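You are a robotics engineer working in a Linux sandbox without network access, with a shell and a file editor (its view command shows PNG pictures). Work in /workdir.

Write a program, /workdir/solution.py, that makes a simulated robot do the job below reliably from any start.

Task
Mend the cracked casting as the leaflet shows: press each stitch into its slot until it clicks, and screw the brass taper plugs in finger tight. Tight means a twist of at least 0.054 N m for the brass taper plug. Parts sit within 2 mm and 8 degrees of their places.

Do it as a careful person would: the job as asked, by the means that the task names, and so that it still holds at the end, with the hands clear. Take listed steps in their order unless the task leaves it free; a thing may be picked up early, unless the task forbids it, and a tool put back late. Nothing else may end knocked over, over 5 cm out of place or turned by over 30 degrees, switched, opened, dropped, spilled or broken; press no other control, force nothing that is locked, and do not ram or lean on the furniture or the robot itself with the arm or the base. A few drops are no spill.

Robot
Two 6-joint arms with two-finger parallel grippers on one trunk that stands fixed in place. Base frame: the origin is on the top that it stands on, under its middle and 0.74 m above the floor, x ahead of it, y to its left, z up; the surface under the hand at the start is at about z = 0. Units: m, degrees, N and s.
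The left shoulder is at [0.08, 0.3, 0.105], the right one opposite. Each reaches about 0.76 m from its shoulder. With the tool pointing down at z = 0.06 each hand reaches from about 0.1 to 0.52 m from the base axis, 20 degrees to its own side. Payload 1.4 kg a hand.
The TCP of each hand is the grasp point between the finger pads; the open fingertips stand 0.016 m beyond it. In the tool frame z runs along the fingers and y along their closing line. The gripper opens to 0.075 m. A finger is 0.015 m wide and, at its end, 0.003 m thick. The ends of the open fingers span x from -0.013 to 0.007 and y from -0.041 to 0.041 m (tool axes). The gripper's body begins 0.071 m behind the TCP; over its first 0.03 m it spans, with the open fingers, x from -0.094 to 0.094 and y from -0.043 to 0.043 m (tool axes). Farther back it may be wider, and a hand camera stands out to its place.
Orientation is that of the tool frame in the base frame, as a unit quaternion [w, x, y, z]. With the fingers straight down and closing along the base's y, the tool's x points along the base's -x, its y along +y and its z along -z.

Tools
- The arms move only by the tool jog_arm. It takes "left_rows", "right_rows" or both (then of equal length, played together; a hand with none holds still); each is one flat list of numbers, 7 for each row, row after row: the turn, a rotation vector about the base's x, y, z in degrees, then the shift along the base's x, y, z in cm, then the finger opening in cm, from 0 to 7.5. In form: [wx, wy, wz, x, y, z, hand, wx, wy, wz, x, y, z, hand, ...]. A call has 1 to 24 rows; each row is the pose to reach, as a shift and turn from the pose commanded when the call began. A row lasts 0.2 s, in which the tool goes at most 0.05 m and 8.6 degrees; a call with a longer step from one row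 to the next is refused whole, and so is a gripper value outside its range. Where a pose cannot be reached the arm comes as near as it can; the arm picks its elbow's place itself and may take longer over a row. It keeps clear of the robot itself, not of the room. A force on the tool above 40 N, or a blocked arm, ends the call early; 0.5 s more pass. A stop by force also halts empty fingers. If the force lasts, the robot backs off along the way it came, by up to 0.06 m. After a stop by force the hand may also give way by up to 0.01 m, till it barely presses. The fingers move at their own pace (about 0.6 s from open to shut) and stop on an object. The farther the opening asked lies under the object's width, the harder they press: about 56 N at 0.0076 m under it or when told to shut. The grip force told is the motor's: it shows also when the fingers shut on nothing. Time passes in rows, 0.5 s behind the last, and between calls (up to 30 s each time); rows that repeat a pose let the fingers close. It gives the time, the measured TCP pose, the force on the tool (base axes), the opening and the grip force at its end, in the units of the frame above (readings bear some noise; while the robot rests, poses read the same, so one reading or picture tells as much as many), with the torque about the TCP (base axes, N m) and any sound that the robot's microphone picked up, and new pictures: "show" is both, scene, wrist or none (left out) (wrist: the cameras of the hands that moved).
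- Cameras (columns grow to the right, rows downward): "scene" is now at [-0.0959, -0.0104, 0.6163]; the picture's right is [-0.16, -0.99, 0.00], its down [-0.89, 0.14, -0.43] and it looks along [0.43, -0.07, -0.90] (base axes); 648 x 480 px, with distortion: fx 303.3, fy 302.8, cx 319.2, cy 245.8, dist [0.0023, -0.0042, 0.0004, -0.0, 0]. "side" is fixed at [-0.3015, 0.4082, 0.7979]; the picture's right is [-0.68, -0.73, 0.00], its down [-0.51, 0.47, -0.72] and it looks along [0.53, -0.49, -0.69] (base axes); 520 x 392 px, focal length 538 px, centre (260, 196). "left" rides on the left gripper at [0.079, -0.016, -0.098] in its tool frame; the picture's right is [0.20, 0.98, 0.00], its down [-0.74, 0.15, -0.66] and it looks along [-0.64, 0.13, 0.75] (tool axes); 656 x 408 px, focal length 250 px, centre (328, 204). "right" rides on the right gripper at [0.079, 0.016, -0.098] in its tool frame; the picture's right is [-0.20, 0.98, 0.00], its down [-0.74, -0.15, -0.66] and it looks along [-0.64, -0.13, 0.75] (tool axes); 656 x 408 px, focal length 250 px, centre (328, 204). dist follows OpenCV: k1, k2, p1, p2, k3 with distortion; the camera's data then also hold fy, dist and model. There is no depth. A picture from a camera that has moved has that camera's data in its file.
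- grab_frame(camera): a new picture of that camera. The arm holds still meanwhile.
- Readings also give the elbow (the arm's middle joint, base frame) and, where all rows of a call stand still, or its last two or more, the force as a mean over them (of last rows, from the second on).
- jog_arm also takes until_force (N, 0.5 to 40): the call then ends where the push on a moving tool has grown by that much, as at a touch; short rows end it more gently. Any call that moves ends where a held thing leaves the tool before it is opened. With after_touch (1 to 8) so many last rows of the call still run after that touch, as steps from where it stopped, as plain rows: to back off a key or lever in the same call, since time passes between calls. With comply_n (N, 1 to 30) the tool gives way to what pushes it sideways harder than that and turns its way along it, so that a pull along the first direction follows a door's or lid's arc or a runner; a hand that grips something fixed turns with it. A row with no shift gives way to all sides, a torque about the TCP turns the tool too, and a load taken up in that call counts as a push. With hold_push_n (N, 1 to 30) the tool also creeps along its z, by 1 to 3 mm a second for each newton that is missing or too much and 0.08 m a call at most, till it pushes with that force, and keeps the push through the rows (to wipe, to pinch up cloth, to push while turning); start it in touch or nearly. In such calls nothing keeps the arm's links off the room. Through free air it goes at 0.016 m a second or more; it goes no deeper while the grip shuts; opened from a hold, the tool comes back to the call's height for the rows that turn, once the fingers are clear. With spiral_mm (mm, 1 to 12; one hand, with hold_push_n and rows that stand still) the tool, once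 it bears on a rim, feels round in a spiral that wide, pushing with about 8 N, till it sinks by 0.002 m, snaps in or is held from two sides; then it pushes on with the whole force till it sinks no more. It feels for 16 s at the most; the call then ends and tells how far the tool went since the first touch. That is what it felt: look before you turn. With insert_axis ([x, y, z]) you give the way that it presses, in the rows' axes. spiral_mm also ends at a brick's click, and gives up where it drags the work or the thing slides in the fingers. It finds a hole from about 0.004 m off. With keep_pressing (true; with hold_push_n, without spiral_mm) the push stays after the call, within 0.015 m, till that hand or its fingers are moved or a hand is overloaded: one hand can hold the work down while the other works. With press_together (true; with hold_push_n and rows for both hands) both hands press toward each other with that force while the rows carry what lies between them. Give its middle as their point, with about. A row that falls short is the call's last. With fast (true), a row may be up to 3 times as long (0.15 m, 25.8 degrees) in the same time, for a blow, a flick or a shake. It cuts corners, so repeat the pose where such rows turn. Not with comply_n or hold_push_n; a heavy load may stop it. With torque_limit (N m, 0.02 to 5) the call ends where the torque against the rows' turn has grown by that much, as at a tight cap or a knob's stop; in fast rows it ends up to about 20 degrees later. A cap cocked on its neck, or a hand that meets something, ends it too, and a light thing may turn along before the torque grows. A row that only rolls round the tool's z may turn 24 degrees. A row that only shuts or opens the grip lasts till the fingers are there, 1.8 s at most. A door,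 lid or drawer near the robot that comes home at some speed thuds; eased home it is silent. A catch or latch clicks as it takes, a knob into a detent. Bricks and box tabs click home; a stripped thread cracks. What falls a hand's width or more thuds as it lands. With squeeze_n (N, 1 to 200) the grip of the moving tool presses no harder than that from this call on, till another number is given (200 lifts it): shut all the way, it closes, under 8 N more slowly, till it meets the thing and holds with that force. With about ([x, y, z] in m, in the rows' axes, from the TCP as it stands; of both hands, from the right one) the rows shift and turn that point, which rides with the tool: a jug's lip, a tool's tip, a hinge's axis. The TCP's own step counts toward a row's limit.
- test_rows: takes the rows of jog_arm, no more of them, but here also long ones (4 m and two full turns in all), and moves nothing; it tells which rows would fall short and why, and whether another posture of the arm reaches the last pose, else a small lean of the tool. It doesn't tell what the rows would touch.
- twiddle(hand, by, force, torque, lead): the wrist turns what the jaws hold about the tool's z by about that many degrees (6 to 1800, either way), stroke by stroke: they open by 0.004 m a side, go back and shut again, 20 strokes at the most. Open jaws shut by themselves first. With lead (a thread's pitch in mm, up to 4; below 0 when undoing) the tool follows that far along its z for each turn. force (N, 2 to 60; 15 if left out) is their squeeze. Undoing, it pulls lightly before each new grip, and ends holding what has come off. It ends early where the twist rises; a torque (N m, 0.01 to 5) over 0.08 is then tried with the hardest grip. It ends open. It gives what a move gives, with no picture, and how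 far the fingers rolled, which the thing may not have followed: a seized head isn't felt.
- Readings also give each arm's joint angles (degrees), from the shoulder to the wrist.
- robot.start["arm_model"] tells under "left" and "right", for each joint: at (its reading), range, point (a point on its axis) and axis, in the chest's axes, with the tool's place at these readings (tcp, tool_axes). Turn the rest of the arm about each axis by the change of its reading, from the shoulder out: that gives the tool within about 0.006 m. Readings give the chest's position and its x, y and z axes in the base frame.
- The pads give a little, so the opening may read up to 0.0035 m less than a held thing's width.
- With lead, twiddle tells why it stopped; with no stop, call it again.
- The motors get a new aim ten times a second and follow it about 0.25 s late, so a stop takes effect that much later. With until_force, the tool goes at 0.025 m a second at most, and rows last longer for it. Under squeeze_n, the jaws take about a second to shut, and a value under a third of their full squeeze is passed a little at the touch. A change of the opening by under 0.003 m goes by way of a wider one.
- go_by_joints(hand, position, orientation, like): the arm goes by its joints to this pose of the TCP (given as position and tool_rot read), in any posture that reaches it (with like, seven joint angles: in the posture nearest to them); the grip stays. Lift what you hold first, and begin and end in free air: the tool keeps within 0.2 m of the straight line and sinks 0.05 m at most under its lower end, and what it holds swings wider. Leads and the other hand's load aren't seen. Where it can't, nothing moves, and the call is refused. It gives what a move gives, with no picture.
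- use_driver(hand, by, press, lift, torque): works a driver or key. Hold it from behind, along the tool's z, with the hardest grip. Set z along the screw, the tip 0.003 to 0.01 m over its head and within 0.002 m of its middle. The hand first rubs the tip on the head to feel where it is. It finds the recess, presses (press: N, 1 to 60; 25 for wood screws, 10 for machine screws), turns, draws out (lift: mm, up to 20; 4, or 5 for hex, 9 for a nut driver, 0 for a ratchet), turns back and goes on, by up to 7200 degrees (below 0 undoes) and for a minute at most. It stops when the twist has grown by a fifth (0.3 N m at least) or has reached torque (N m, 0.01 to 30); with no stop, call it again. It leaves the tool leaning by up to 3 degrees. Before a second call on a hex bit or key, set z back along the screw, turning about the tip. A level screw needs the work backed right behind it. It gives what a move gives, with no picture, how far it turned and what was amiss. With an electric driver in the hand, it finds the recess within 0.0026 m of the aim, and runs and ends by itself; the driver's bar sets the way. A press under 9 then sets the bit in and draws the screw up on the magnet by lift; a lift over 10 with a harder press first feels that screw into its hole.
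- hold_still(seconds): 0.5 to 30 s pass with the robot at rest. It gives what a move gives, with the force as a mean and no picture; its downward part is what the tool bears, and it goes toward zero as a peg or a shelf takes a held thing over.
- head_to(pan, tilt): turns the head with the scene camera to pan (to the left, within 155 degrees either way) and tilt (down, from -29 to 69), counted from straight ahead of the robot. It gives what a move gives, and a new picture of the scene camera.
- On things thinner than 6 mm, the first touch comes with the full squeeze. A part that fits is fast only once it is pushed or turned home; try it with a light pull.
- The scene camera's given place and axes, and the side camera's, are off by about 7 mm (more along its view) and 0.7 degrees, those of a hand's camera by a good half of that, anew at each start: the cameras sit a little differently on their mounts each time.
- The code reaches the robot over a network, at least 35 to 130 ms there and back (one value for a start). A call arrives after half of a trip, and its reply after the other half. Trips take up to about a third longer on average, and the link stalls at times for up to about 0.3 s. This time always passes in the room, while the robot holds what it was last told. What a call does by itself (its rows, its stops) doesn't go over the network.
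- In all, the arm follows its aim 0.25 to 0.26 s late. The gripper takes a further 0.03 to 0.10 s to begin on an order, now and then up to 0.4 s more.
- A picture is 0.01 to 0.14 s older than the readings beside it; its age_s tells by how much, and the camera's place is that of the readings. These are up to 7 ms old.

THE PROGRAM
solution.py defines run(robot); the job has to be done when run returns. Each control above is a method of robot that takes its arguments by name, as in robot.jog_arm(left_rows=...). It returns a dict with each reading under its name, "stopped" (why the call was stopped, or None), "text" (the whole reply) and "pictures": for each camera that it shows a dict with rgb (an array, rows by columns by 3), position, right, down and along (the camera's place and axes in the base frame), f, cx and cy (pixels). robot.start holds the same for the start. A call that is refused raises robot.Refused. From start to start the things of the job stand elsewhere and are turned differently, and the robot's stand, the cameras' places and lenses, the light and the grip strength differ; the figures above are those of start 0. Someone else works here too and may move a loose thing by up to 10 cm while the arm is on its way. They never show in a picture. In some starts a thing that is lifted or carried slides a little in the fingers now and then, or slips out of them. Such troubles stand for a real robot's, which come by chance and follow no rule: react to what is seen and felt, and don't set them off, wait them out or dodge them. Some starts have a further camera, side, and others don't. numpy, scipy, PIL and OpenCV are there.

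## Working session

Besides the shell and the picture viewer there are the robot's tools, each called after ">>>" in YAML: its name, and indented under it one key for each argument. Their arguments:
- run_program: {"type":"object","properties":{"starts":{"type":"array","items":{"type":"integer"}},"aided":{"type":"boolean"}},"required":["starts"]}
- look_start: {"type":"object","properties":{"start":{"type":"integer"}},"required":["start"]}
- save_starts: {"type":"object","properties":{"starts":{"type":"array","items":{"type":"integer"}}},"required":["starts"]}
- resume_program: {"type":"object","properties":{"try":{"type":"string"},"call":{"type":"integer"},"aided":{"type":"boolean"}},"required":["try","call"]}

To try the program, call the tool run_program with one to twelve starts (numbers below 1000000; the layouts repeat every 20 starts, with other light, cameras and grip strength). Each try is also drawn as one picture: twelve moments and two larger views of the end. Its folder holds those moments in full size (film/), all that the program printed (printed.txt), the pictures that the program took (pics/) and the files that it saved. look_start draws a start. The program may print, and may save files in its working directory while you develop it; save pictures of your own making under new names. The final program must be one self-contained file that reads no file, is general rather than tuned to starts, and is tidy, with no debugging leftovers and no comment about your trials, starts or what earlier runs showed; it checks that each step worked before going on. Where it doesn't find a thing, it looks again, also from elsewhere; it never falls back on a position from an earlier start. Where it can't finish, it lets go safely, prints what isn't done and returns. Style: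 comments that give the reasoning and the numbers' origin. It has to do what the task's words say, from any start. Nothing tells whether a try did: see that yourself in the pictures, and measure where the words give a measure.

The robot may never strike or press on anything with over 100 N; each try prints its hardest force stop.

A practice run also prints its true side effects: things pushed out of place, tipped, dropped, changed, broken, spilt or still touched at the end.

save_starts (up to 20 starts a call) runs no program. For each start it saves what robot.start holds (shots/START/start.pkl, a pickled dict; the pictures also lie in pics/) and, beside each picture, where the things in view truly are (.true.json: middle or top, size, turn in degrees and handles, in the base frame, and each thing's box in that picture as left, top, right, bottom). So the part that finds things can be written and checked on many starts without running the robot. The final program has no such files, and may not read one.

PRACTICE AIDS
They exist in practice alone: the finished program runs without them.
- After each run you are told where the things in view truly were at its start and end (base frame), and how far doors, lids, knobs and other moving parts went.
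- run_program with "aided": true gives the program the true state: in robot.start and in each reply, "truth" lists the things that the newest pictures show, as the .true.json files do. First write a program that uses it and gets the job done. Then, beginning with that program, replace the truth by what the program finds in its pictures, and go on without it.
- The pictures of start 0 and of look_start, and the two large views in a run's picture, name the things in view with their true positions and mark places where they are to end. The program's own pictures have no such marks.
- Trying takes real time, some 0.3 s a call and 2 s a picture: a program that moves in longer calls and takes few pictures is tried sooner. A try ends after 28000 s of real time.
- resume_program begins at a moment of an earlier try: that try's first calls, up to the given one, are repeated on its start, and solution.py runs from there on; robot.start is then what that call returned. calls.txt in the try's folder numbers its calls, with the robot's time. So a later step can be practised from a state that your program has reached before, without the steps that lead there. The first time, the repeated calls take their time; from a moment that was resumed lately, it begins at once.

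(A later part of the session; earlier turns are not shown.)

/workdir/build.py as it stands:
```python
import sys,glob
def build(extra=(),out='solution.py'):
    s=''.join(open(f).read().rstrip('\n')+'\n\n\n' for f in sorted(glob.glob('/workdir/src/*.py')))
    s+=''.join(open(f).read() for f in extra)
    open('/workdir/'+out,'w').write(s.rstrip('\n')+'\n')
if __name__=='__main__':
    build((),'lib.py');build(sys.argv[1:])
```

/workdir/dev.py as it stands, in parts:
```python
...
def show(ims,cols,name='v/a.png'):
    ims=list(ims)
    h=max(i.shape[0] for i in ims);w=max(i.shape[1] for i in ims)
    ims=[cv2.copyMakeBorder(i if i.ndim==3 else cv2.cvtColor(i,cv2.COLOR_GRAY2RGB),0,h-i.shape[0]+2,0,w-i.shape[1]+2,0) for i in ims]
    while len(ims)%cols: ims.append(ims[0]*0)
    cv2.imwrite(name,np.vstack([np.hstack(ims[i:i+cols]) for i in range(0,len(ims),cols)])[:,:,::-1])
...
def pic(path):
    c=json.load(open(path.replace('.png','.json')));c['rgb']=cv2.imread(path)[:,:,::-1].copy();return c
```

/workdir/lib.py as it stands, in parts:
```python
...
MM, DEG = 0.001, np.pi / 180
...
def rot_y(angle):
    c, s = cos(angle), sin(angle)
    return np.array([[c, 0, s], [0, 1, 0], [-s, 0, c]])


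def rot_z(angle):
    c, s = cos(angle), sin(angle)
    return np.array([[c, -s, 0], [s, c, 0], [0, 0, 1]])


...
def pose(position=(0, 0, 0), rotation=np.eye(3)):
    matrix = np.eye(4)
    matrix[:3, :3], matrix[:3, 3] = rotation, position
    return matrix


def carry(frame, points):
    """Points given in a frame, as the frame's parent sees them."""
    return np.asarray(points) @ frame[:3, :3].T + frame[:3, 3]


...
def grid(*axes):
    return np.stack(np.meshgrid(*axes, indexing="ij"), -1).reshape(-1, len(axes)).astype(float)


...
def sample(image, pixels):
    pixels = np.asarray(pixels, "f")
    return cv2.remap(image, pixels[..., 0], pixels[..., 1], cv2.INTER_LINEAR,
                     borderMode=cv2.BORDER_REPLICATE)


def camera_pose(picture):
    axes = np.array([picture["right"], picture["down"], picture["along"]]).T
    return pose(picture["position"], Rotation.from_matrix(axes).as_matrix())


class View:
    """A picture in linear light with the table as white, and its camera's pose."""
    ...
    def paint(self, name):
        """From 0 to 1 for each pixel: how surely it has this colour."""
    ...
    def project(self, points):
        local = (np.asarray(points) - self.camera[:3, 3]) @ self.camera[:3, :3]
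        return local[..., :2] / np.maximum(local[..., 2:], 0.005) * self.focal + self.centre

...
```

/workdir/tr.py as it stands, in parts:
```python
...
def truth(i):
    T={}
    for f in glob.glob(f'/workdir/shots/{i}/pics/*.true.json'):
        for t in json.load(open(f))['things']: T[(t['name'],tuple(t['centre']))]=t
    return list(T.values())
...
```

```bash
cd /workdir && cat src/c_vision.py src/d_things.py
```

```text
# ---------------------------------------------------------------- pictures

_LEVEL = np.arange(256) / 255
LINEAR = np.where(_LEVEL < 0.04045, _LEVEL / 12.92, ((_LEVEL + 0.055) / 1.055) ** 2.4).astype("f")

# Hue range (degrees) and the saturation at which a pixel counts by half, after white balance.
PAINTS = {"gold": (34.5, 60, 0.3), "red": (-8, 13, 0.3), "blue": (208, 230, 0.28),
          "wood": (22, 34.5, 0.28), "green": (100, 170, 0.13), "teal": (188, 207, 0.22)}


def ramp(value, middle, width):
    return np.clip((value - middle) / width + 0.5, 0, 1)


def sample(image, pixels):
    pixels = np.asarray(pixels, "f")
    return cv2.remap(image, pixels[..., 0], pixels[..., 1], cv2.INTER_LINEAR,
                     borderMode=cv2.BORDER_REPLICATE)


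def camera_pose(picture):
    axes = np.array([picture["right"], picture["down"], picture["along"]]).T
    return pose(picture["position"], Rotation.from_matrix(axes).as_matrix())


class View:
    """A picture in linear light with the table as white, and its camera's pose."""

    def __init__(self, picture, camera, hidden=None):
        rgb = picture["rgb"]
        self.camera = camera
        self.focal = np.array([picture["f"], picture.get("fy", picture["f"])])
        self.centre = np.array([picture["cx"], picture["cy"]])
        self.size = np.array(rgb.shape[1::-1])
        if picture.get("dist") is not None:
            lens = np.c_[np.r_[np.diag(self.focal), [[0, 0]]], np.r_[self.centre, 1]]
            rgb = cv2.undistort(rgb, lens, np.asarray(picture["dist"], float))
        self.hidden = np.zeros(rgb.shape[:2], "f") if hidden is None else hidden.astype("f")
        self.light = LINEAR[rgb] / self.white(LINEAR[rgb])
        smooth = np.sqrt(cv2.GaussianBlur(self.light, (0, 0), 0.5))
        self.hue, self.saturation, self.value = cv2.split(cv2.cvtColor(smooth, cv2.COLOR_RGB2HSV))
        self.masks = {}

    def white(self, light):
        """The usual colour of what is bright and nearly grey on the near part of the table."""
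        pixels = grid(range(0, self.size[0], 4), range(0, self.size[1], 4)).astype(int)
        colours = light[pixels[:, 1], pixels[:, 0]]
        level, spot = colours.mean(1), self.on_plane(pixels, 0)
        grey = (np.ptp(colours, axis=1) < 0.45 * level) & (level > 0.6 * np.percentile(level, 75))
        table = grey & (np.abs(spot[:, 0] - 0.22) < 0.2) & (np.abs(spot[:, 1]) < 0.65)
        return np.median(colours[table if table.sum() > 150 else grey], 0)

    def paint(self, name):
        """From 0 to 1 for each pixel: how surely it has this colour."""
        if name not in self.masks:
            if name == "dark":
                around = cv2.morphologyEx(self.value, cv2.MORPH_CLOSE, np.ones((41, 41)))
                mask = 1 - ramp(self.value / (around + 0.01), 0.65, 0.3)
            elif name == "black":
                mask = 1 - ramp(self.value, 0.5, 0.3)
            else:
                low, high, least = PAINTS[name]
                hue = (self.hue + 20) % 360 - 20
                mask = ramp(hue, low, 3) * (1 - ramp(hue, high, 3))
                # Brass that mirrors wood takes on its hue, but is more saturated than wood.
                mirrored = ramp(self.saturation, 0.64, 0.06)
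                if name == "gold":
                    mask = np.maximum(mask, mirrored * (hue > 22) * (hue < high))
                elif name == "wood":
                    mask = mask * (1 - mirrored)
                mask = mask * ramp(self.saturation, least, least) * ramp(self.value, 0.12, 0.08)
            self.masks[name] = (mask * (1 - self.hidden)).astype("f")
        return self.masks[name]

    def depth(self, points):
        return (points - self.camera[:3, 3]) @ self.camera[:3, 2]

    def project(self, points):
        local = (np.asarray(points) - self.camera[:3, 3]) @ self.camera[:3, :3]
        return local[..., :2] / np.maximum(local[..., 2:], 0.005) * self.focal + self.centre

    def on_plane(self, pixels, height):
        flat = (np.asarray(pixels) - self.centre) / self.focal
        ray = np.concatenate([flat, np.ones_like(flat[..., :1])], -1) @ self.camera[:3, :3].T
        return self.camera[:3, 3] + ray * (height - self.camera[2, 3]) / np.minimum(ray[..., 2:], -0.01)

    def shows(self, pixels, margin=3):
        inside = ((pixels >= margin) & (pixels <= self.size - 1 - margin)).all(-1)
        return inside & (sample(self.hidden, pixels[None])[0] < 0.1)


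# ---------------------------------------------------------------- fitting shapes to pictures

class Outline:
    """Flat round patches of one colour that face along z: discs, or the mouths of bores."""

    def __init__(self, colour, centres, radius, angles):
        self.colour, self.rim = colour, 6 * MM
        self.bodies = [circle(radius, 0) + centre for centre in centres]
        self.normals = np.array([rot_z(a * DEG)[0] for ring in angles for a in ring])
        self.points = np.repeat(np.array(centres), [len(ring) for ring in angles], 0) + radius * self.normals

    def faces(self, view, frame):
        return angle_between(view.camera[:3, 3] - frame[:3, 3], frame[:3, 2]) < 78 * DEG

    def contour(self, view, frame):
        """Points on the outline, and the outward direction at each in the picture."""
        pixels = view.project(carry(frame, self.points))
        along = view.project(carry(frame, self.points + np.cross(Z_AXIS, self.normals) * 1e-4)) - pixels
        outward = along[:, ::-1] * [-1, 1]
        return self.points, outward / np.maximum(norm(outward, axis=1), 1e-9)[:, None]


class Solid:
    """Convex bodies of one colour, seen by their common silhouette."""

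    def __init__(self, colour, bodies, rim=4 * MM):
        self.colour, self.bodies, self.rim = colour, bodies, rim

    def faces(self, view, frame):
        return True

    def contour(self, view, frame):
        pixels = [view.project(carry(frame, body)) for body in self.bodies]
        hulls = [cv2.convexHull(p.astype("f"), returnPoints=False)[:, 0] for p in pixels]
        points, outward = [], []
        for body, pixel, hull in zip(self.bodies, pixels, hulls):
            along = np.roll(pixel[hull], -1, 0) - pixel[hull]
            length = np.r_[0, np.cumsum(norm(along, axis=1))]
            at = np.linspace(0, length[-1], int(np.clip(length[-1] / 2.5, 12, 90)), endpoint=False) + 0.01
            side = np.minimum(np.searchsorted(length, at) - 1, len(hull) - 1)
            share = ((at - length[side]) / np.diff(length)[side])[:, None]
            point = body[hull][side] * (1 - share) + np.roll(body[hull], -1, 0)[side] * share
            free, seen = np.ones(len(at), bool), view.project(carry(frame, point))
            for other, rim in zip(pixels, hulls):
                if other is not pixel:
                    rim = other[rim].astype("f")
                    free &= [cv2.pointPolygonTest(rim, tuple(p), True) < -1.5 for p in seen]
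            points.append(point[free])
            outward.append((along[:, ::-1] * [1, -1] / norm(along, axis=1)[:, None].clip(1e-9))[side][free])
        return np.concatenate(points), np.concatenate(outward)


def without(colour, share):
    """A projector that takes most of one colour's direction out of any colour."""
    direction = np.array(colour) / norm(colour)
    return (np.eye(3) - share * np.outer(direction, direction)).astype("f")


# An edge is located in whatever does not vary beside it: brass has facets of any brightness,
# and the discs lie on grey steel of any brightness.
EDGE_FILTER = {"gold": without((1, 0.58, 0.12), 0.8), "wood": without((1, 0.55, 0.26), 0.6),
               "disc": without((1, 1, 1), 0.95)}
EDGE_BIAS = 0.19  # px: the tone curve and sharpening make the bright side of an edge this much wider


def find_edges(view, shape, pixels, outward, reach):
    """How far out each point's edge lies in the picture (px), and where one was found."""
    steps = np.arange(-reach - 3, reach + 3.01, 0.5)
    line = pixels[:, None] + steps[:, None] * outward[:, None]
    mask = sample(view.paint(shape.colour), line)
    disc = isinstance(shape, Outline) and shape.colour != "dark"
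    colour = sample(view.light, line) @ EDGE_FILTER.get("disc" if disc else shape.colour, np.eye(3))
    middle = np.arange(5, len(steps) - 5)
    drop = mask[:, middle - 4] - mask[:, middle + 4]
    slope = norm(colour[:, middle + 2] - colour[:, middle - 2], axis=2)
    merit = np.sqrt(slope) * np.clip(drop, 0, 0.6) * (1 - 0.35 * np.abs(steps[middle]) / reach)
    rows, best = np.arange(len(pixels)), np.argmax(merit[:, 1:-1], 1) + 1
    best = np.clip(best + np.argmax([slope[rows, best + k] for k in (-1, 0, 1)], 0) - 1, 1, len(middle) - 2)
    before, peak, after = (slope[rows, best + k] for k in (-1, 0, 1))
    away = steps[middle][best] + 0.25 * np.clip((before - after) / np.minimum(before - 2 * peak + after, -1e-6), -2, 2)
    if shape.colour == "dark":
        away += EDGE_BIAS
    return away, (drop[rows, best] > 0.35) & view.shows(pixels + away[:, None] * outward)


Fit = namedtuple("Fit", "frame matched in_sight weight")


def fit_pose(sights, prior, sigma, reaches=(4, 3, 2, 2), start=None):
    """The pose that lays shapes' contours on the edges in their views, held loosely to a prior.

    Also tells how many contour points then lie on an edge, how many are in sight, and the
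    inverse covariance that the edges alone give the pose.
    """
    frame, matched, in_sight, known = prior if start is None else start, 0, 0, np.zeros((6, 6))
    for reach in reaches:
        pairs, in_sight, matched = [], 0, 0
        for view, shape in sights:
            points, outward = shape.contour(view, frame)
            pixels = view.project(carry(frame, points))
            away, found = find_edges(view, shape, pixels, outward, reach)
            in_sight += view.shows(pixels).sum()
            pairs.append((view, points[found], outward[found], ((pixels * outward).sum(1) + away)[found]))
        if sum(len(pair[1]) for pair in pairs) < 6:
            break

        def miss(step):
            moved = nudged(frame, step)
            return np.concatenate([(view.project(carry(moved, points)) * outward).sum(1) - edge
                                   for view, points, outward, edge in pairs])

        for _ in range(3):
            error, slope = slopes(miss, 6)
            # Neighbouring points share their errors, so each counts for about half.
            weight = 0.5 / (max(0.35, reach / 4 - 0.15) ** 2 + error ** 2)
            known = slope.T * weight @ slope
            frame = nudged(frame, -np.linalg.solve(known + np.diag(sigma ** -2),
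                                                   slope.T @ (weight * error) + offset(frame, prior) / sigma ** 2))
        matched = (np.abs(miss(np.zeros(6))) < 0.8).sum()
    return Fit(frame, matched, in_sight, known)


def draw(view, shape, frame, corner, size, zoom=1):
    """The shape's silhouette in a window of the picture."""
    image = np.zeros((size[1] * zoom, size[0] * zoom), np.uint8)
    for body in shape.bodies:
        pixels = (view.project(carry(frame, body)) - corner + 0.5) * zoom - 0.5
        cv2.fillConvexPoly(image, cv2.convexHull(np.int32(pixels.clip(-9e3, 9e3) * 16)), 255, cv2.LINE_8, 4)
    return cv2.resize(image, tuple(size), interpolation=cv2.INTER_AREA).astype("f") / 255


def window(image, corner, size, outside):
    """A part of an image that may reach past its border."""
    return cv2.warpAffine(image, np.c_[np.eye(2), -corner], tuple(size), flags=cv2.INTER_NEAREST,
                          borderValue=outside)


def slide(view, shape, frame, span):
    """Slide a shape up to span px over its colour; returns the best overlap (1 at most) and pose.

    Colour that spills over the silhouette counts against it, and hidden pixels don't count.
    """
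    points = carry(frame, np.concatenate(shape.bodies))
    middle, pixels = points.mean(0), view.project(points)
    if not shape.faces(view, frame) or view.depth(points).min() < 0.04 or np.ptp(pixels, axis=0).max() > 700:
        return 0.0, frame
    rim = int(np.clip(shape.rim * view.focal[0] / view.depth(middle), 2, 14))
    corner = np.floor(pixels.min(0)) - rim - 1
    size = (np.ceil(pixels.max(0)) + rim + 2 - corner).astype(int)
    inside = draw(view, shape, frame, corner, size, 3 if size.max() < 120 else 1)
    around = cv2.dilate(inside, cv2.getStructuringElement(cv2.MORPH_ELLIPSE, (2 * rim + 1,) * 2))
    around -= cv2.dilate(inside, np.ones((2, 2))) if rim < 3 else inside
    colour = window(view.paint(shape.colour), corner - span, size + 2 * span, 0)
    visible = 1 - window(view.hidden, corner - span, size + 2 * span, 1)
    overlap = cv2.matchTemplate(colour, inside - around, cv2.TM_CCORR)
    overlap /= np.maximum(cv2.matchTemplate(visible, inside, cv2.TM_CCORR), 0.6 * inside.sum() + 1e-6)
    _, score, _, at = cv2.minMaxLoc(overlap)
    return score, shifted(frame, view.on_plane(view.project(middle) + at - span, middle[2]) - middle)


def blobs(view, colour, join, least):
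    """The pixels of each patch of a colour; patches within join px count as one."""
    mask = (view.paint(colour) > 0.5).astype(np.uint8)
    count, labels = cv2.connectedComponents(cv2.dilate(mask, np.ones((join + 1, join + 1))))
    pixels = np.argwhere(mask)[:, ::-1]
    label = labels[pixels[:, 1], pixels[:, 0]]
    return [pixels[label == k] for k in np.flatnonzero(np.bincount(label, minlength=count) >= least)]


# ---------------------------------------------------------------- the things of the job

# Sizes are those of the kit, measured in close pictures. The casting's frame lies in the middle
# of its top, with x across the crack; slots and holes follow each other along it every 21 mm.
CASTING_TOP, CASTING_HALF = 24 * MM, np.array([70, 125]) * MM
PITCH, BORE_RADIUS, DISC_RADIUS = 10.5 * MM, 5.25 * MM, 3.6 * MM
STITCH_HEIGHT, STITCH_RADIUS = 17 * MM, 5 * MM
PLUG_LENGTH, HEAD_LENGTH, HEAD_FLATS = 36 * MM, 20 * MM, 12 * MM
LOBES = {"long": 7, "medium": 5, "short": 3, "plug": 1}
COLOUR = {"long": "red", "medium": "blue", "short": "gold", "plug": "gold"}

# The leaflet's order: the long stitch, both medium, both short, and then the five plugs.
PLACES = [(kind, np.array([x, y, 0]) * MM) for kind, x, y in (
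    ("long", 4, 98.5), ("medium", 6, 56.5), ("medium", -6, 14.5), ("short", -5, -27.5), ("short", 8, -69.5),
    ("plug", 8, 77.5), ("plug", 0, 35.5), ("plug", -9, -6.5), ("plug", 2, -48.5), ("plug", 11, -90.5))]


def lobe_centres(kind, height=0.0):
    return grid((np.arange(LOBES[kind]) - (LOBES[kind] - 1) / 2) * PITCH, [0], [height])


def mouths(places):
    """The rims of empty slots and holes; where lobes join, there is no rim."""
    centres, angles = [], []
    for kind, middle in places:
        for k, centre in enumerate(lobe_centres(kind) + middle):
            centres.append(centre)
            angles.append([60, 90, 120, 240, 270, 300] + [150, 180, 210] * (k == 0)
                          + [-30, 0, 30] * (k == LOBES[kind] - 1))
    return Outline("dark", centres, BORE_RADIUS, angles)


def part_shape(kind, origin=(0, 0, 0), sunk=0.0):
    """What pictures show of a part. Its frame lies in its foot, z up and x along a stitch."""
    if kind != "plug":
        centres = lobe_centres(kind, STITCH_HEIGHT) + origin
        return Outline(COLOUR[kind], centres, DISC_RADIUS, [range(0, 360, 30)] * len(centres))
    # Chamfers take about 0.7 mm off the silhouette at each end.
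    corner, neck, foot = HEAD_FLATS / np.sqrt(3), PLUG_LENGTH - HEAD_LENGTH, max(sunk, 0.6 * MM)
    head = np.r_[circle(corner, PLUG_LENGTH - 0.9 * MM, 6), circle(corner, neck, 6)]
    stub = np.r_[circle(5.3 * MM, neck), circle(4.3 * MM + foot / 16, min(foot, neck))]
    return Solid("gold", [head + origin, stub + origin])
```

```bash
cd /workdir && cat src/e_gripper.py src/f_hand.py x_common.py
```

```text
# ---------------------------------------------------------------- the gripper as its camera sees it

# Straight edges of the right hand's fingers (mm, tool frame, shut): which finger, then both ends
# in such an order that the finger lies to the left in the picture. The left hand is the mirror image.
FINGER_EDGES = np.array([
    (-1, 7.1, -4.1, 11.7, 6.9, -8.0, -10.1), (-1, 7.2, -9.6, -14.9, 7.0, -22.7, -46.5),
    (-1, 5.8, -24.6, -49.7, 5.7, -24.7, -65.2), (-1, -46.0, -2.6, -30.2, -7.3, -0.4, 12.6),
    (1, 6.6, 6.9, -9.7, 6.7, 3.1, 11.3), (1, 6.8, 24.2, -52.0, 6.9, 8.8, -15.5),
    (1, 6.5, 24.9, -59.7, 6.5, 24.9, -54.6), (-1, -4.2, -0.8, 16.1, 3.0, -0.8, 16.3),
    (1, -5.5, -1.2, 15.0, -58.3, 2.1, -43.5), (1, -40.7, 24.5, -60.9, 4.3, 24.6, -61.0),
    (-1, 7.7, 33.4, -63.4, 6.8, 19.8, -62.8)])
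EDGES_WHEN_NARROW = 8  # the others are hidden under an opening of 50 mm

# A finger's cross-sections (mm): z, the x of its sloping back, and its thickness. Its front is flat.
FINGER = np.array([(16.3, -4.3, 3), (-11, -29, 7.5), (-52, -62, 25), (-70, -62, 25)]) * MM
FINGER_FRONT, FINGERTIP, WIDE_OPEN = 6.8 * MM, 16.8 * MM, 75 * MM


def camera_as_drawn(side):
    """The hand camera's pose in the tool frame, as the robot's description gives it."""
    right, along = np.array([0.203 * side, 0.9792, 0]), np.array([-0.6424, 0.133 * side, 0.7547])
    axes = Rotation.from_matrix(np.array([right, np.cross(along, right), along]).T).as_matrix()
    return pose([0.079, -0.016 * side, -0.0983], axes)


class FingerEdges:
    """The fingers' edges at an opening, in the frame of the camera as it is drawn."""

    colour = "black"

    def __init__(self, side, gap):
        edges = FINGER_EDGES[:None if gap > 50 * MM else EDGES_WHEN_NARROW]
        ends = (edges[:, 1:].reshape(-1, 2, 3) * MM + edges[:, :1, None] * Y_AXIS * gap / 2) * [1, -side, 1]
        self.side, self.ends = side, carry(inv(camera_as_drawn(side)), ends)

    def contour(self, view, frame):
        share = np.linspace(0, 1, 12)[:, None]
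        along = np.diff(view.project(carry(frame, self.ends)), axis=1)[:, 0]
        outward = along[:, ::-1] * [self.side, -self.side] / norm(along, axis=1)[:, None]
        points = self.ends[:, :1] * (1 - share) + self.ends[:, 1:] * share
        return points.reshape(-1, 3), np.repeat(outward, len(share), 0)


def finger_pieces(gap):
    """Both fingers and the rail behind them as convex pieces."""
    pieces = [grid([FINGER_FRONT], [-0.065, 0.065], [-0.062, -0.12])]
    for sign in (-1, 1):
        rings = [grid([back, FINGER_FRONT], sign * (gap / 2 + np.array([-0.7 * MM, thick])), [z])
                 for z, back, thick in FINGER]
        pieces += [np.r_[a, b] for a, b in zip(rings, rings[1:])]
    return pieces


def hidden_by_fingers(picture, mount, gap):
    mask = np.zeros(picture["rgb"].shape[:2], np.uint8)
    for piece in finger_pieces(gap):
        local = carry(inv(mount), piece)
        pixels = local[:, :2] / local[:, 2:] * picture["f"] + [picture["cx"], picture["cy"]]
        cv2.fillConvexPoly(mask, cv2.convexHull(np.int32(pixels.round())), 1)
    return cv2.dilate(mask, np.ones((3, 3)))


# ---------------------------------------------------------------- moving a hand

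# How far a joint's aim must lead it before friction lets it go.
STICTION = np.array([0.15, 0.2, 0.25, 0.5, 0.5, 0.6]) * DEG


class Trouble(Exception):
    """A step did not work out; the hand is still where the step left it."""


class Hand:
    """One arm. Its poses are true ones; only `aim` and `read` are in the motors' terms."""

    def __init__(self, robot, name):
        self.robot, self.name, self.side = robot, name, 1 if name == "left" else -1
        self.model, self.mount = ArmModel(self.side), camera_as_drawn(self.side)
        self.take(robot.start)
        self.aim, self.opening = self.read, WIDE_OPEN

    def take(self, reply):
        self.reply = reply
        w, x, y, z = reply[self.name + "_tool_rot"]
        self.read = pose(reply[self.name + "_position"], Rotation.from_quat([x, y, z, w]).as_matrix())
        self.gap, self.force = reply[self.name + "_finger_gap"], np.array(reply[self.name + "_force"])
        self.joints = solve_joints(self.read, self.side)
        self.model.moved_to(self.joints)
        return reply

    def where(self):
        return self.model.tool(self.joints)

    def reaches(self, tool, margin=2 * DEG):
        return room_to_limits(self.model.readings_for(tool)) > margin

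    def rows(self, aims):
        steps = [difference(aim, self.aim) for aim in aims]
        return [float(v) for shift, turn in steps for v in np.r_[turn / DEG, shift * 100, self.opening * 100]]

    def jog(self, aims, **options):
        """Play these aims, 24 to a call. After a stop the robot aims at where it then is."""
        show = options.pop("show", "none")
        for first in range(0, len(aims), 24):
            chunk, last = aims[first:first + 24], first + 24 >= len(aims)
            reply = self.take(self.robot.jog_arm(**{self.name + "_rows": self.rows(chunk)},
                                                 show=show if last else "none", **options))
            if reply["stopped"] or any("out of reach" in key for key in reply):
                self.aim = self.read
                return False
            self.aim = chunk[-1]
        return True

    def aim_for(self, tool):
        joints = self.model.readings_for(tool)
        if room_to_limits(joints) < 0:
            raise Trouble("out of reach")
        return links(joints, self.side)[0]

    def aims_to(self, aim, step):
        shift, turn = difference(aim, self.aim)
        count = int(max(norm(shift) / step, norm(turn) / (7 * DEG))) + 1
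        return [between(self.aim, aim, k / count) for k in range(1, count + 1)]

    def line(self, tool, step=15 * MM, **options):
        return self.jog(self.aims_to(self.aim_for(tool), step), **options)

    def grip(self, opening, **options):
        self.opening = opening
        return self.jog([self.aim], **options)

    def picture(self):
        """The arm creeps for some tenths of a second, and pictures lag: so wait two rows."""
        self.jog([self.aim] * 2, show="wrist")
        return self.reply["pictures"][self.name]

    def look(self):
        picture = self.picture()
        return View(picture, self.where() @ self.mount, hidden_by_fingers(picture, self.mount, self.gap))

    def find_own_camera(self):
        """Learn how the camera sits on the hand, from the fingers at two openings."""
        camera, sights = self.where() @ camera_as_drawn(self.side), []
        for opening in (20 * MM, 60 * MM):
            self.grip(opening)
            sights.append((View(self.picture(), camera), FingerEdges(self.side, self.gap)))
        fit = fit_pose(sights, camera, spread(3, 0.4), (24, 16, 10, 6, 4, 3))
        self.mount = camera_as_drawn(self.side) @ inv(fit.frame) @ camera
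        return fit.matched > 0.5 * fit.in_sight


# ---- dev
import pickle,os,time
np.set_printoptions(precision=2,suppress=True,linewidth=170)
LOG=[]
def vec(T): return np.r_[T[:3,3]/MM,rotvec(T[:3,:3]@DOWN)/DEG]
def jmove(h,T,**kw):
    q0=solve_joints(h.aim,h.side);q1=h.model.readings_for(T);assert room_to_limits(q1)>0,q1
    for n in range(1,200):
        Ts=[links(q0+(q1-q0)*i/n,h.side)[0] for i in range(n+1)]
        if all(norm(difference(a,b)[0])<0.035 and norm(difference(a,b)[1])<8*DEG for a,b in zip(Ts,Ts[1:])): break
    for i in range(1,n): Ts[i][2,3]=max(Ts[i][2,3],min(Ts[0][2,3],Ts[-1][2,3]))
    return h.jog(Ts[1:],**kw)
def find_casting_coarse(view,casting,places,span,yaws=(-6,-3,0,3,6),heights=(-20,-10,0,10,20),sig=spread(30,5)):
    shape=mouths(places)
    tries=sorted((slide(view,shape,nudged(casting,np.r_[0,0,z*MM,0,0,a*DEG]),span) for a in yaws for z in heights),key=lambda t:-t[0])
    fits=[fit_pose([(view,shape)],casting,sig,(8,6,4,3,2,2),start=f) for _,f in tries[:4]]
    return max(fits,key=lambda f:f.matched)
def scene_casting(robot):
    p=robot.head_to(pan=-15,tilt=58)['pictures']['scene'];v=View(p,camera_pose(p))
    P=v.on_plane(np.argwhere(v.paint('green')>0.5)[:,::-1],CASTING_TOP)
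    P=P[(P[:,0]>0.1)&(P[:,0]<0.41)&(P[:,1]>-0.5)&(P[:,1]<0.1)]
    c=(np.percentile(P,2,0)+np.percentile(P,98,0))/2
    f=find_casting_coarse(v,pose(c),PLACES,12,heights=(0,),sig=spread((20,20,0.1),(0.1,0.1,5)))
    print('scene',c/MM,vec(f.frame@pose([0,0,0],DOWN)),f.matched,f.in_sight)
    return f.frame
def see_casting(h,casting,places,v=None):
    v=v or h.look();sp,tu=h.model.uncertainty()
    if sp>3*MM or tu>1*DEG: f=find_casting_coarse(v,casting,places,60)
    else: f=fit_pose([(v,mouths(places))],casting,spread(10,3),(8,5,3,2,2))
    T0=h.where()
    if f.matched>25 and f.matched>0.5*f.in_sight:
        h.model.learn(inv(T0)@f.frame,casting,f.weight);v.camera=h.where()@h.mount
    print('cast',f.matched,f.in_sight,'unc %.1f %.2f'%(sp/MM,tu/DEG),offset(h.where(),T0)/spread(1,1))
    return v
def calibrate(h,casting):
    for x,y,z,yaw,pitch,roll in ((0.03,0,0.11,0,0,0),(0.02,0.06,0.09,40,-10,8),(-0.02,0.07,0.1,90,10,0),(0.02,-0.05,0.09,-50,0,-8),(-0.04,-0.04,0.08,-100,15,0),(0.03,-0.06,0.07,0,10,0)):
        T=pose(carry(casting,[x,y,z-CASTING_TOP]),pointing_down(yaw*DEG,pitch*DEG,roll*DEG))
        if h.reaches(T,4*DEG): jmove(h,T);see_casting(h,casting,PLACES)
def dump(name,*o):
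    for x in o:
        if isinstance(x,Hand): x._r=x.robot;x.robot=None
    d=[{k:v for k,v in x.__dict__.items() if k not in('_r','model','reply')}|{'m':x.model.__dict__} if isinstance(x,Hand) else x for x in o]
    pickle.dump(d,open(name,'wb'))
    for x in o:
        if isinstance(x,Hand): x.robot=x._r
def load(name,robot):
    out=[]
    for d in pickle.load(open(name,'rb')):
        if isinstance(d,dict) and 'm' in d:
            h=Hand(robot,d['name']);h.model.__dict__.update(d.pop('m'));h.__dict__.update(d);h.robot=robot;d=h
        out.append(d)
    return out
FF=np.array([0.07,0.1,0.12,0.5,0.5,0.6])*DEG
def settle(h,T,n=2,tol=0.4*MM):
    A=lambda q:links(q,h.side)[0]
    if norm(difference(T,h.where())[0])>3*MM or norm(difference(T,h.where())[1])>3*DEG: h.line(T)
    for i in range(n):
        qd=h.model.readings_for(T);e=qd-h.joints
        h.jog([A(qd+FF*np.tanh(e/(0.15*DEG)))]*3)
        if norm(difference(T,h.where())[0])<tol: break
def tell(h,tag=''):
    r=h.reply;print(tag,'at',vec(h.where()),'aim-read',difference(h.aim,h.read)[0]/MM,'F',h.force,'M',r[h.name+'_moment'],'gap %.1f'%(h.gap/MM),r[h.name+'_gripper_force'],r['stopped'],{k:v for k,v in r.items() if k not in KEYS})
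def tr(h,name,x=0.29):
    return [(t['centre'],t['yaw'],t['tilt'],t['foot_top_z']) for t in h.reply['truth'] if name in t['name']]
KEYS=[a+b for a in('left','right') for b in ('_position','_tool_rot','_force','_moment','_finger_gap','_gripper_force','_joint angles','_elbow'," joints allow a turn about the tool's z of")]+['stopped','text','time_s','chest position','chest axes','head pan, tilt','truth','pictures','arm_model','left_mean force']
def pv(T): return np.r_[T[:3,3]/MM,rotvec(T[:3,:3])/DEG]
def anchor(h):
    r=h.reply;n=h.name
    h.take(h.robot.go_by_joints(hand=n,position=r[n+'_position'],orientation=r[n+'_tool_rot'],like=r[n+'_joint angles']))
    w,x,y,z=r[n+'_tool_rot'];h.aim=pose(r[n+'_position'],Rotation.from_quat([x,y,z,w]).as_matrix())
_dump=dump
def dump(name,*o):
    print('DUMP',name,'at time',max(x.reply['time_s'] for x in o if isinstance(x,Hand)));_dump(name,*o)
def tr(h,name):
    P=h.where()[:3,3];L=[t for t in h.reply['truth'] if name in t['name']]
    if not L: return None
    t=min(L,key=lambda t:norm(t['centre']-P));return (t['centre'],t['yaw'],t['tilt'],t['foot_top_z'])
```

```bash
cd /workdir && cat e7.py e8.py tr.py dev.py && python3 tr.py | cut -c1-260 | head -80
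```

```text
def run(robot):
    h,casting=load('/workdir/runs/004_start7/state.pkl',robot)
    h.opening=0.015
    for pitch in (0,38,44,50,56,0,-38,-44,-50,-56):
        for yaw in (90,-90):
            R=pointing_down(yaw*DEG,pitch*DEG);tips=grid([-4.3*MM,6.8*MM],[0],[FINGERTIP])@R.T;low=-tips[:,2].min()
            T=pose(carry(casting,[-0.032,0.07*np.sign(R[1,2]+1e-6),low]),R)
            if h.reaches(T) and h.reaches(raised(T,0.04)): break
        else: print(pitch,'no reach');continue
        jmove(h,raised(T,0.04));see_casting(h,casting,PLACES)
        h.line(raised(T,-0.008),step=3*MM,until_force=7);st=h.reply['stopped'];F=h.force;z0=h.where()[2,3]-T[2,3];see_casting(h,casting,PLACES)
        print('PITCH',pitch,yaw,'tip height by model %.1f, by picture %.1f'%(z0/MM,(h.where()[2,3]-T[2,3])/MM),F,st)
        h.line(raised(T,0.04))
def jpath(h,qs,**kw):
    aims=[];q0=solve_joints(h.aim,h.side)
    for q1 in qs:
        for n in range(1,200):
            Ts=[links(q0+(q1-q0)*i/n,h.side)[0] for i in range(n+1)]
            if all(norm(difference(a,b)[0])<0.04 and norm(difference(a,b)[1])<8*DEG for a,b in zip(Ts,Ts[1:])): break
        aims+=Ts[1:];q0=q1
    return h.jog(aims,**kw)
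def run(robot):
    for n in ('right','left'):
        h=Hand(robot,n);q=h.joints.copy();q[1]-=10*DEG
        p=np.array([-80,-10,105,70,90,0])*DEG;print(vec(links(p,h.side)[0]))
        print(jpath(h,[q,p]),h.reply['stopped'])
    robot.head_to(pan=-15,tilt=58);robot.head_to(pan=20,tilt=58)
import json,glob
def truth(i):
    T={}
    for f in glob.glob(f'/workdir/shots/{i}/pics/*.true.json'):
        for t in json.load(open(f))['things']: T[(t['name'],tuple(t['centre']))]=t
    return list(T.values())
if __name__=='__main__':
  for i in range(20):
    L=truth(i);P=[t for t in L if 'stitch' in t['name'] or 'brass' in t['name']]
    print(i,len(P),' '.join('%s(%d,%d%s)'%(t['name'][0],t['centre'][0]*1e3,t['centre'][1]*1e3,'' if t['tilt']==0 and t['foot_top_z'][0]<0.001 else ' z%d t%d y%d'%(t['centre'][2]*1e3,t['tilt'],t['yaw'])) for t in sorted(P,key=lambda t:t['name'])),'|',' '.join('%s(%d,%d,%d)'%(t['name'][:3],t['centre'][0]*1e3,t['centre'][1]*1e3,t['yaw']) for t in L if t['name'].split()[-1] in('block','leaflet','tester')))
from kin import *
def cam_pose(c): return pose(c['position'],np.array([c['right'],c['down'],c['along']]).T)
def Kof(c): return np.array([[c['f'],0,c['cx']],[0,c.get('fy',c['f']),c['cy']],[0,0,1.]])
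def rect(c,T,z,x0,x1,y0,y1,res):
    # rows: x descending, cols: y descending
    Ti=np.linalg.inv(T);A=np.array([[0,-res,x1],[-res,0,y1],[0,0,z],[0,0,1.]])
    H=Kof(c)@Ti[:3]@A
    return cv2.warpPerspective(c['rgb'],H,(int((y1-y0)/res),int((x1-x0)/res)),flags=cv2.INTER_CUBIC|cv2.WARP_INVERSE_MAP)
def show(ims,cols,name='v/a.png'):
    ims=list(ims)
    h=max(i.shape[0] for i in ims);w=max(i.shape[1] for i in ims)
    ims=[cv2.copyMakeBorder(i if i.ndim==3 else cv2.cvtColor(i,cv2.COLOR_GRAY2RGB),0,h-i.shape[0]+2,0,w-i.shape[1]+2,0) for i in ims]
    while len(ims)%cols: ims.append(ims[0]*0)
    cv2.imwrite(name,np.vstack([np.hstack(ims[i:i+cols]) for i in range(0,len(ims),cols)])[:,:,::-1])
from scipy.optimize import least_squares
def nominal_mount(side):
    # mean over starts
    a=np.array([-0.6424,0.1330*side,0.7547]);r=np.array([0.2030*side,0.9792,0]);a/=np.linalg.norm(a);r-=a*(a@r);r/=np.linalg.norm(r)
    return pose([0.0790,-0.016*side,-0.0983],np.array([r,np.cross(a,r),a]).T)
F=249.6;CC=np.array([328,204.])
def proj(T,P,f=F,c=CC):
    Q=(P-T[:3,3])@T[:3,:3]
    return Q[...,:2]/Q[...,2:]*f+c
def bump(T,d): return pose(T[:3,3]+d[:3],rv(d[3:6])@T[:3,:3])
def sample(img,p):
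    p=np.asarray(p,np.float32)
    return cv2.remap(img,p[...,0],p[...,1],cv2.INTER_CUBIC,borderMode=cv2.BORDER_REPLICATE)
def edges(g,p,n,w):
    s=np.arange(-w-1.5,w+1.6,0.5)
    v=sample(g,p[:,None]+s[None,:,None]*n[:,None])
    d=v[:,4:]-v[:,:-4];s=s[2:-2]
    i=np.argmax(d[:,1:-1]*(1-0.3*np.abs(s[1:-1])/w),1)+1;k=np.arange(len(p))
    a,b,c=d[k,i-1],d[k,i],d[k,i+1]
    o=s[i]+0.25*np.clip((a-c)/np.minimum(a-2*b+c,-1e-6),-1.5,1.5)
    return o,b,v[k,np.maximum(i-1,0)],v[k,np.minimum(i+5,v.shape[1]-1)]
LIN=np.where(np.arange(256)/255<0.04045,np.arange(256)/255/12.92,((np.arange(256)/255+0.055)/1.055)**2.4).astype('f')
def lum(rgb): return LIN[rgb]@np.array([.3,.59,.11],'f')*255
import json
def pic(path):
    c=json.load(open(path.replace('.png','.json')));c['rgb']=cv2.imread(path)[:,:,::-1].copy();return c
0 10 b(334,-74) b(345,-296) b(327,-477) b(161,-255 z6 t90 y3) b(125,-222) l(337,109) m(127,45) m(197,-40) s(259,193) s(184,214) | lea(514,-246,-91) win(410,455,-90) dri(240,-420,-90)
1 10 b(199,-314) b(170,-252) b(233,-581) b(383,-139) b(204,-472) l(189,-167) m(186,-83) m(197,-7) s(391,-38) s(382,14) | lea(523,-308,-87) win(460,405,-90)
2 10 b(464,-244) b(424,-227) b(268,-366 z6 t90 y-151) b(242,-415) b(271,-393) l(246,-4) m(414,53) m(205,157) s(446,-1) s(425,172) | dri(216,-282,-77)
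3 10 b(350,-195) b(124,-336) b(129,-123) b(129,-11) b(337,-319) l(326,274) m(139,202) m(127,114) s(192,64) s(349,181) | dri(240,-320,-90) lea(529,-140,-96) gro(240,180,-90)
4 10 b(205,-611) b(335,-237) b(341,-508) b(242,-470 z29 t0 y-56) b(160,-509) l(173,-68) m(272,132) m(185,28) s(360,-293) s(324,151) | lea(523,-302,-87) win(410,405,-90) dri(266,-471,-92)
5 8 b(349,-349) b(411,-187) b(226,-554) l(387,125) m(176,6 z25 t0 y-93) m(396,43) s(358,189) s(260,220) | win(460,455,-90) dri(290,-420,-90) lea(558,-154,-86)
6 10 b(331,-516) b(425,-398) b(225,-484) b(276,-331) b(430,-446) l(368,219) m(440,88) m(247,62) s(239,-214) s(390,-27) | dri(340,-420,-90)
7 10 b(393,-200) b(256,-526) b(375,-505) b(384,-264) b(327,-462) l(315,210) m(212,119) m(186,-134) s(403,-112) s(182,-33) | dri(302,-388,-114) win(460,455,-90)
8 10 b(459,-455) b(240,-607) b(294,-421) b(455,-247) b(304,-645) l(234,-277) m(226,-66) m(305,132) s(338,45 z25 t0 y-93) s(386,96) | win(510,355,-90)
9 10 b(383,-401) b(192,-533) b(354,-600) b(229,-560) b(359,-445) l(199,5) m(177,-85) m(361,93) s(384,-70) s(391,-210) | win(460,355,-90) lea(549,-194,-93)
10 10 b(223,-560) b(310,-344) b(336,-419 z6 t90 y55) b(144,-335) b(173,-430 z6 t90 y87) l(131,-101) m(342,85) m(370,157 z5 t90 y-54) s(140,-24) s(134,-160) | dri(259,-409,-112) win(410,455,-90)
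11 10 b(458,-33) b(453,-78) b(235,-276) b(308,-274) b(432,-340) l(227,130) m(354,265) m(244,-4) s(225,-228) s(446,79) | dri(340,-370,-90) gro(359,160,-82)
12 10 b(415,-347) b(256,1 z6 t90 y17) b(258,-296) b(425,-428) b(278,-421) l(248,202) m(223,48) m(446,-174) s(341,241) s(460,-22) | gro(340,130,-90)
13 10 b(252,-241) b(310,-370) b(455,-350) b(388,-592) b(244,-576) l(438,-152) m(413,-38) m(303,183) s(264,-39) s(221,-76) | win(510,405,-90)
14 10 b(223,-360) b(285,-509) b(452,-330) b(331,-235 z31 t12 y15) b(255,-444 z6 t90 y67) l(244,102) m(357,166) m(264,28) s(248,-66) s(436,-138) | win(510,405,-90)
15 10 b(394,-325) b(371,-398) b(196,-270) b(176,-229) b(241,-531) l(388,146) m(397,-6) m(175,-50) s(205,219) s(359,90) | win(460,455,-90) lea(554,-186,-97)
16 10 b(168,-191) b(367,-514) b(400,-341) b(251,-532) b(371,-280) l(402,85) m(175,29) m(261,202) s(413,10) s(372,15) | win(460,455,-90) dri(290,-420,-90)
17 9 b(160,-485) b(152,-379) b(358,-298) b(202,-366) l(138,-221) m(127,-33) m(334,49) s(352,-73) s(349,-173) | win(410,405,-90) dri(240,-470,-90)
18 10 b(400,-464) b(221,-431) b(354,-404) b(208,-490) b(192,-229) l(348,224) m(369,14) m(206,39) s(224,123 z15 t90 y-113) s(296,204) | win(460,455,-90) dri(290,-420,-90)
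19 9 b(362,-496) b(174,-620) b(354,-417) b(130,-499) l(125,-60) m(320,82) m(254,110) s(119,-124) s(154,40) | win(410,355,-90) lea(529,-218,-90)
```

View /workdir/start0/pics/000_scene.png

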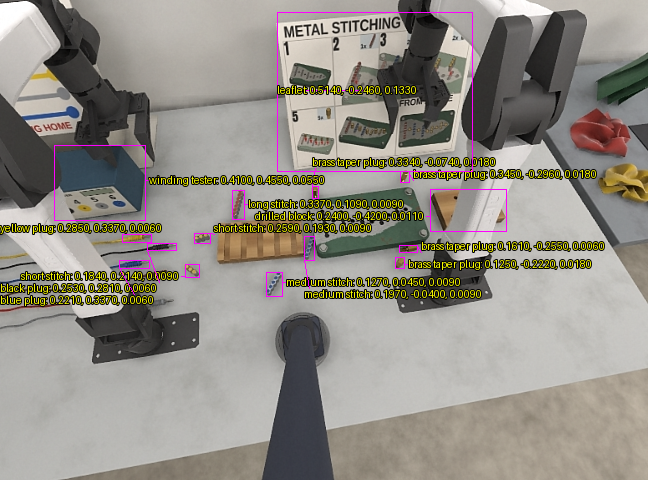

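```bash
cd /workdir && ls runs/016_start1 runs/016_start1/pics runs/ && python3 mont.py v/a.png 3 1 runs/016_start{1,11,19}/pics/*scene.png 2>&1 | tail -2; cat mont.py
```

```text
runs/:
002_start0
003_start0
003_start10
003_start3
003_start7
004_start3
004_start7
005_start7
006_start7
007_start7
008_start7
009_start7
010_start7
011_start7
012_start7
013_start7
014_start7
015_start7
016_start1
016_start11
016_start12
016_start13
016_start14
016_start17
016_start19
016_start2
016_start6
016_start8

runs/016_start1:
calls.txt
film
film.png
pics
printed.txt
solution.py

runs/016_start1/pics:
000_left.json
000_left.png
000_right.json
000_right.png
000_scene.json
000_scene.png
000_side.json
000_side.png
004_scene.json
004_scene.png
005_scene.json
005_scene.png
import sys,cv2,numpy as np,os
# usage: mont.py out cols scale [rot] files...
out,cols,sc=sys.argv[1],int(sys.argv[2]),float(sys.argv[3]); fs=sys.argv[4:]
rot=False;crop=None
if fs[0]=='rot': rot=True;fs=fs[1:]
if fs[0].startswith('crop='): crop=[int(x) for x in fs[0][5:].split(',')];fs=fs[1:]
ims=[]
for f in fs:
    im=cv2.imread(f)
    if crop: im=im[crop[1]:crop[3],crop[0]:crop[2]]
    if rot: im=im[::-1,::-1]
    im=cv2.resize(im,None,fx=sc,fy=sc,interpolation=cv2.INTER_CUBIC if sc>1 else cv2.INTER_AREA)
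    cv2.putText(im,os.path.basename(f)[:-4],(3,14),0,0.5,(255,0,255),1); ims.append(im)
h=max(i.shape[0] for i in ims);w=max(i.shape[1] for i in ims)
ims=[cv2.copyMakeBorder(i,0,h-i.shape[0],0,w-i.shape[1],0) for i in ims]
while len(ims)%cols: ims.append(ims[0]*0)
cv2.imwrite(out,np.vstack([np.hstack(ims[i:i+cols]) for i in range(0,len(ims),cols)]))
```

```bash
cd /workdir && python3 mont.py v/a.png 2 1 runs/016_start{1,11,19}/pics/00[45]_scene.png
```

```text
(no output)
```

View /workdir/v/a.png

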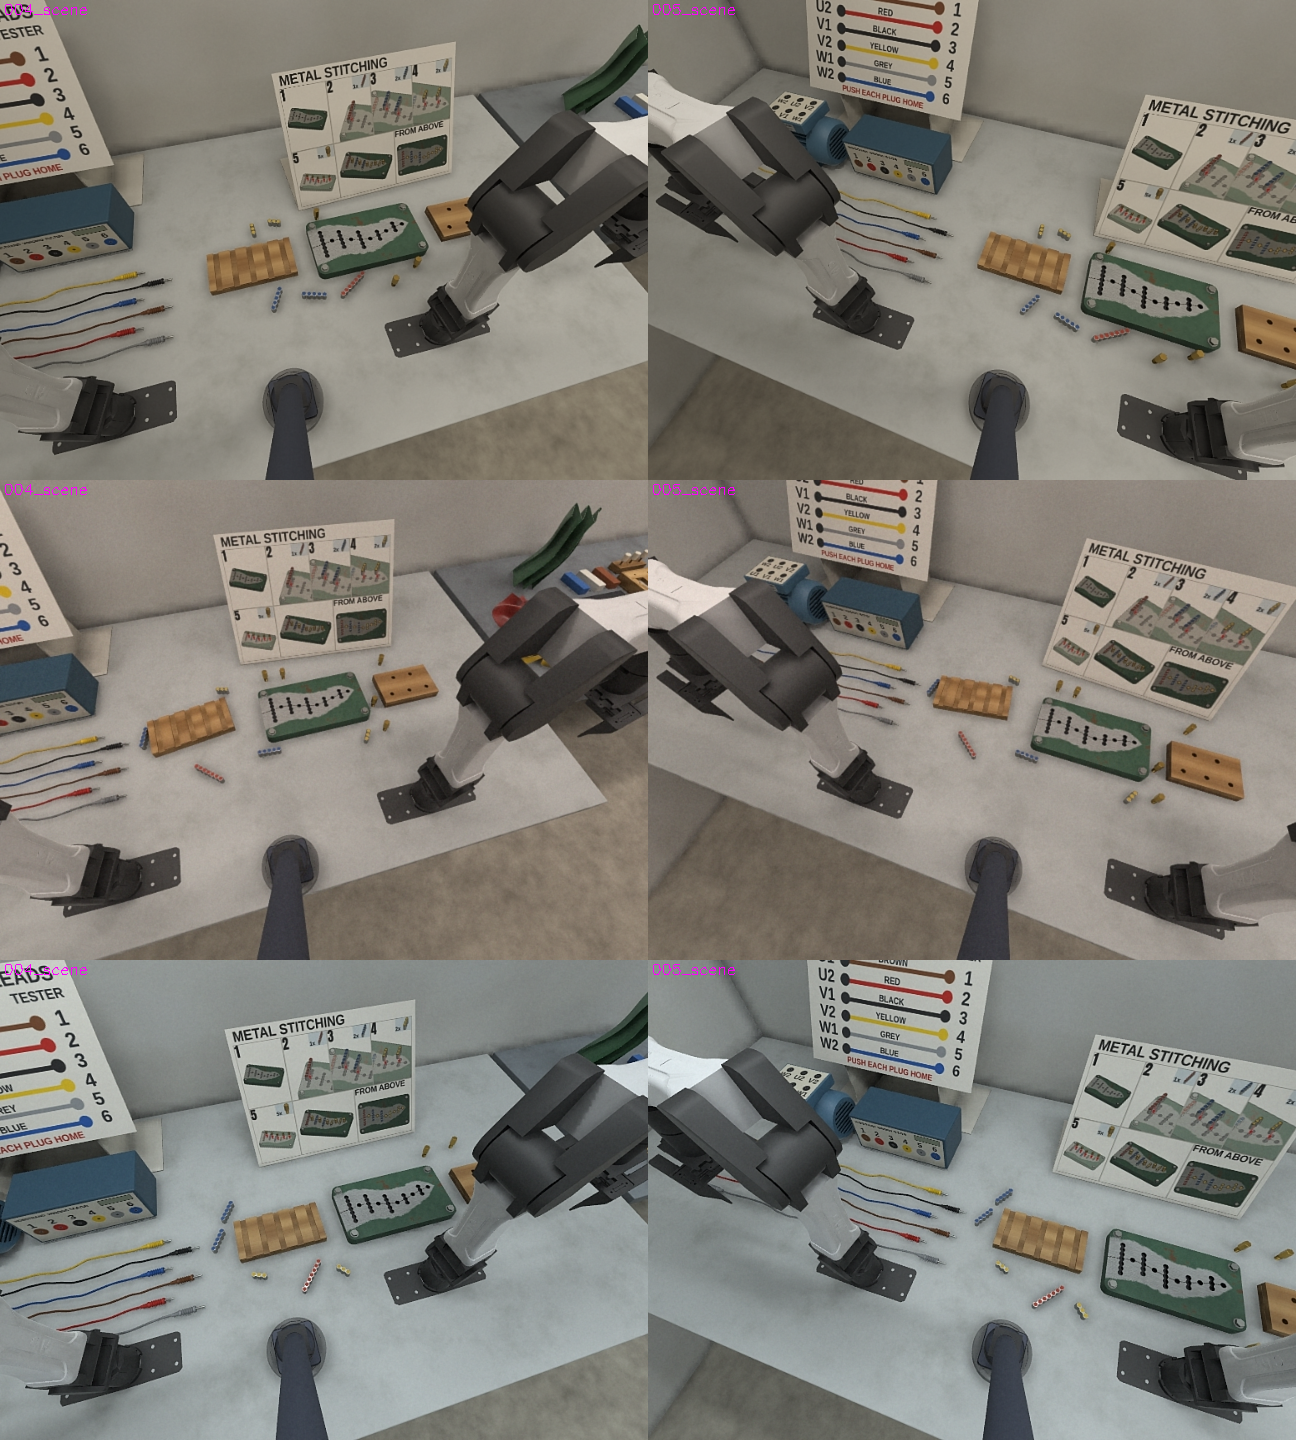

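```bash
cd /workdir && cat > t16.py <<'E'
from lib import *
from dev import show,pic
from tr import truth
print([t for t in truth(1) if 'leaflet' in t['name'] or 'tester' in t['name']])
print([(t['name'],t['size']) for t in truth(1) if 'stitch' in t['name'] or 'plug' in t['name']])
ims=[]
for i in (1,19):
    t=[t for t in truth(i) if 'leaflet' in t['name']][0]
    F=pose([t['centre'][0],t['centre'][1],0],rot_z((t['yaw']+90)*DEG))@pose([-0.097,0,0],rot_y(36*DEG))
    for n in ('004','005'):
        p=pic(f'runs/016_start{i}/pics/{n}_scene.png');v=View(p,camera_pose(p))
        P=grid([0],np.arange(260,-260,-1)*MM,np.arange(360,-40,-1)*MM).reshape(520,400,3).transpose(1,0,2)
        px=v.project(carry(F,P));im=(np.sqrt(sample(v.light,px).clip(0,1.3)/1.3)*255).astype('u1')
        g=sample(v.paint('green'),px)>0.5
        c,_=cv2.findContours(g.astype('u1'),cv2.RETR_EXTERNAL,cv2.CHAIN_APPROX_SIMPLE);cv2.drawContours(im,c,-1,(255,0,255),1)
        cv2.rectangle(im,(50,360-328),(470,360),(255,0,0),1);ims.append(im)
        print([np.round(cv2.boundingRect(k)) for k in c if cv2.contourArea(k)>600])
show(ims,2)
E
python3 build.py && python3 t16.py
```

```text
[{'name': 'leaflet', 'centre': [0.523, -0.308, 0.133], 'size': [0.42, 0.193, 0.265], 'yaw': -87.0, 'tilt': 0, 'foot_top_z': [0.0, 0.265]}, {'name': 'winding tester', 'centre': [0.46, 0.405, 0.055], 'size': [0.24, 0.11, 0.11], 'yaw': -90.0, 'tilt': 0, 'foot_top_z': [0.0, 0.11], 'box': [283, 114, 611, 309]}]
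[('long stitch', [0.01, 0.073, 0.017]), ('brass taper plug', [0.012, 0.014, 0.036]), ('medium stitch', [0.01, 0.052, 0.017]), ('brass taper plug', [0.012, 0.014, 0.036]), ('medium stitch', [0.01, 0.052, 0.017]), ('brass taper plug', [0.012, 0.014, 0.036]), ('short stitch', [0.01, 0.031, 0.017]), ('brass taper plug', [0.012, 0.014, 0.036]), ('short stitch', [0.01, 0.031, 0.017]), ('brass taper plug', [0.012, 0.014, 0.036]), ('yellow plug', [0.012, 0.012, 0.062]), ('black plug', [0.012, 0.012, 0.062]), ('blue plug', [0.012, 0.012, 0.062]), ('brown plug', [0.012, 0.012, 0.062])]
[array([328, 309, 123,  38]), array([169, 305, 120,  39]), array([386, 276,  64,  29]), array([ 68, 157,  84,  41])]
[array([334, 295, 186,  51]), array([172, 278, 135,  65]), array([337, 248, 183,  45]), array([ 72, 155,  85,  43])]
[array([168, 256, 130,  64]), array([329, 248, 123,  73]), array([ 61, 133,  86,  43])]
[array([167, 254, 133,  64]), array([328, 247, 124,  74]), array([ 67, 132,  84,  42])]
```

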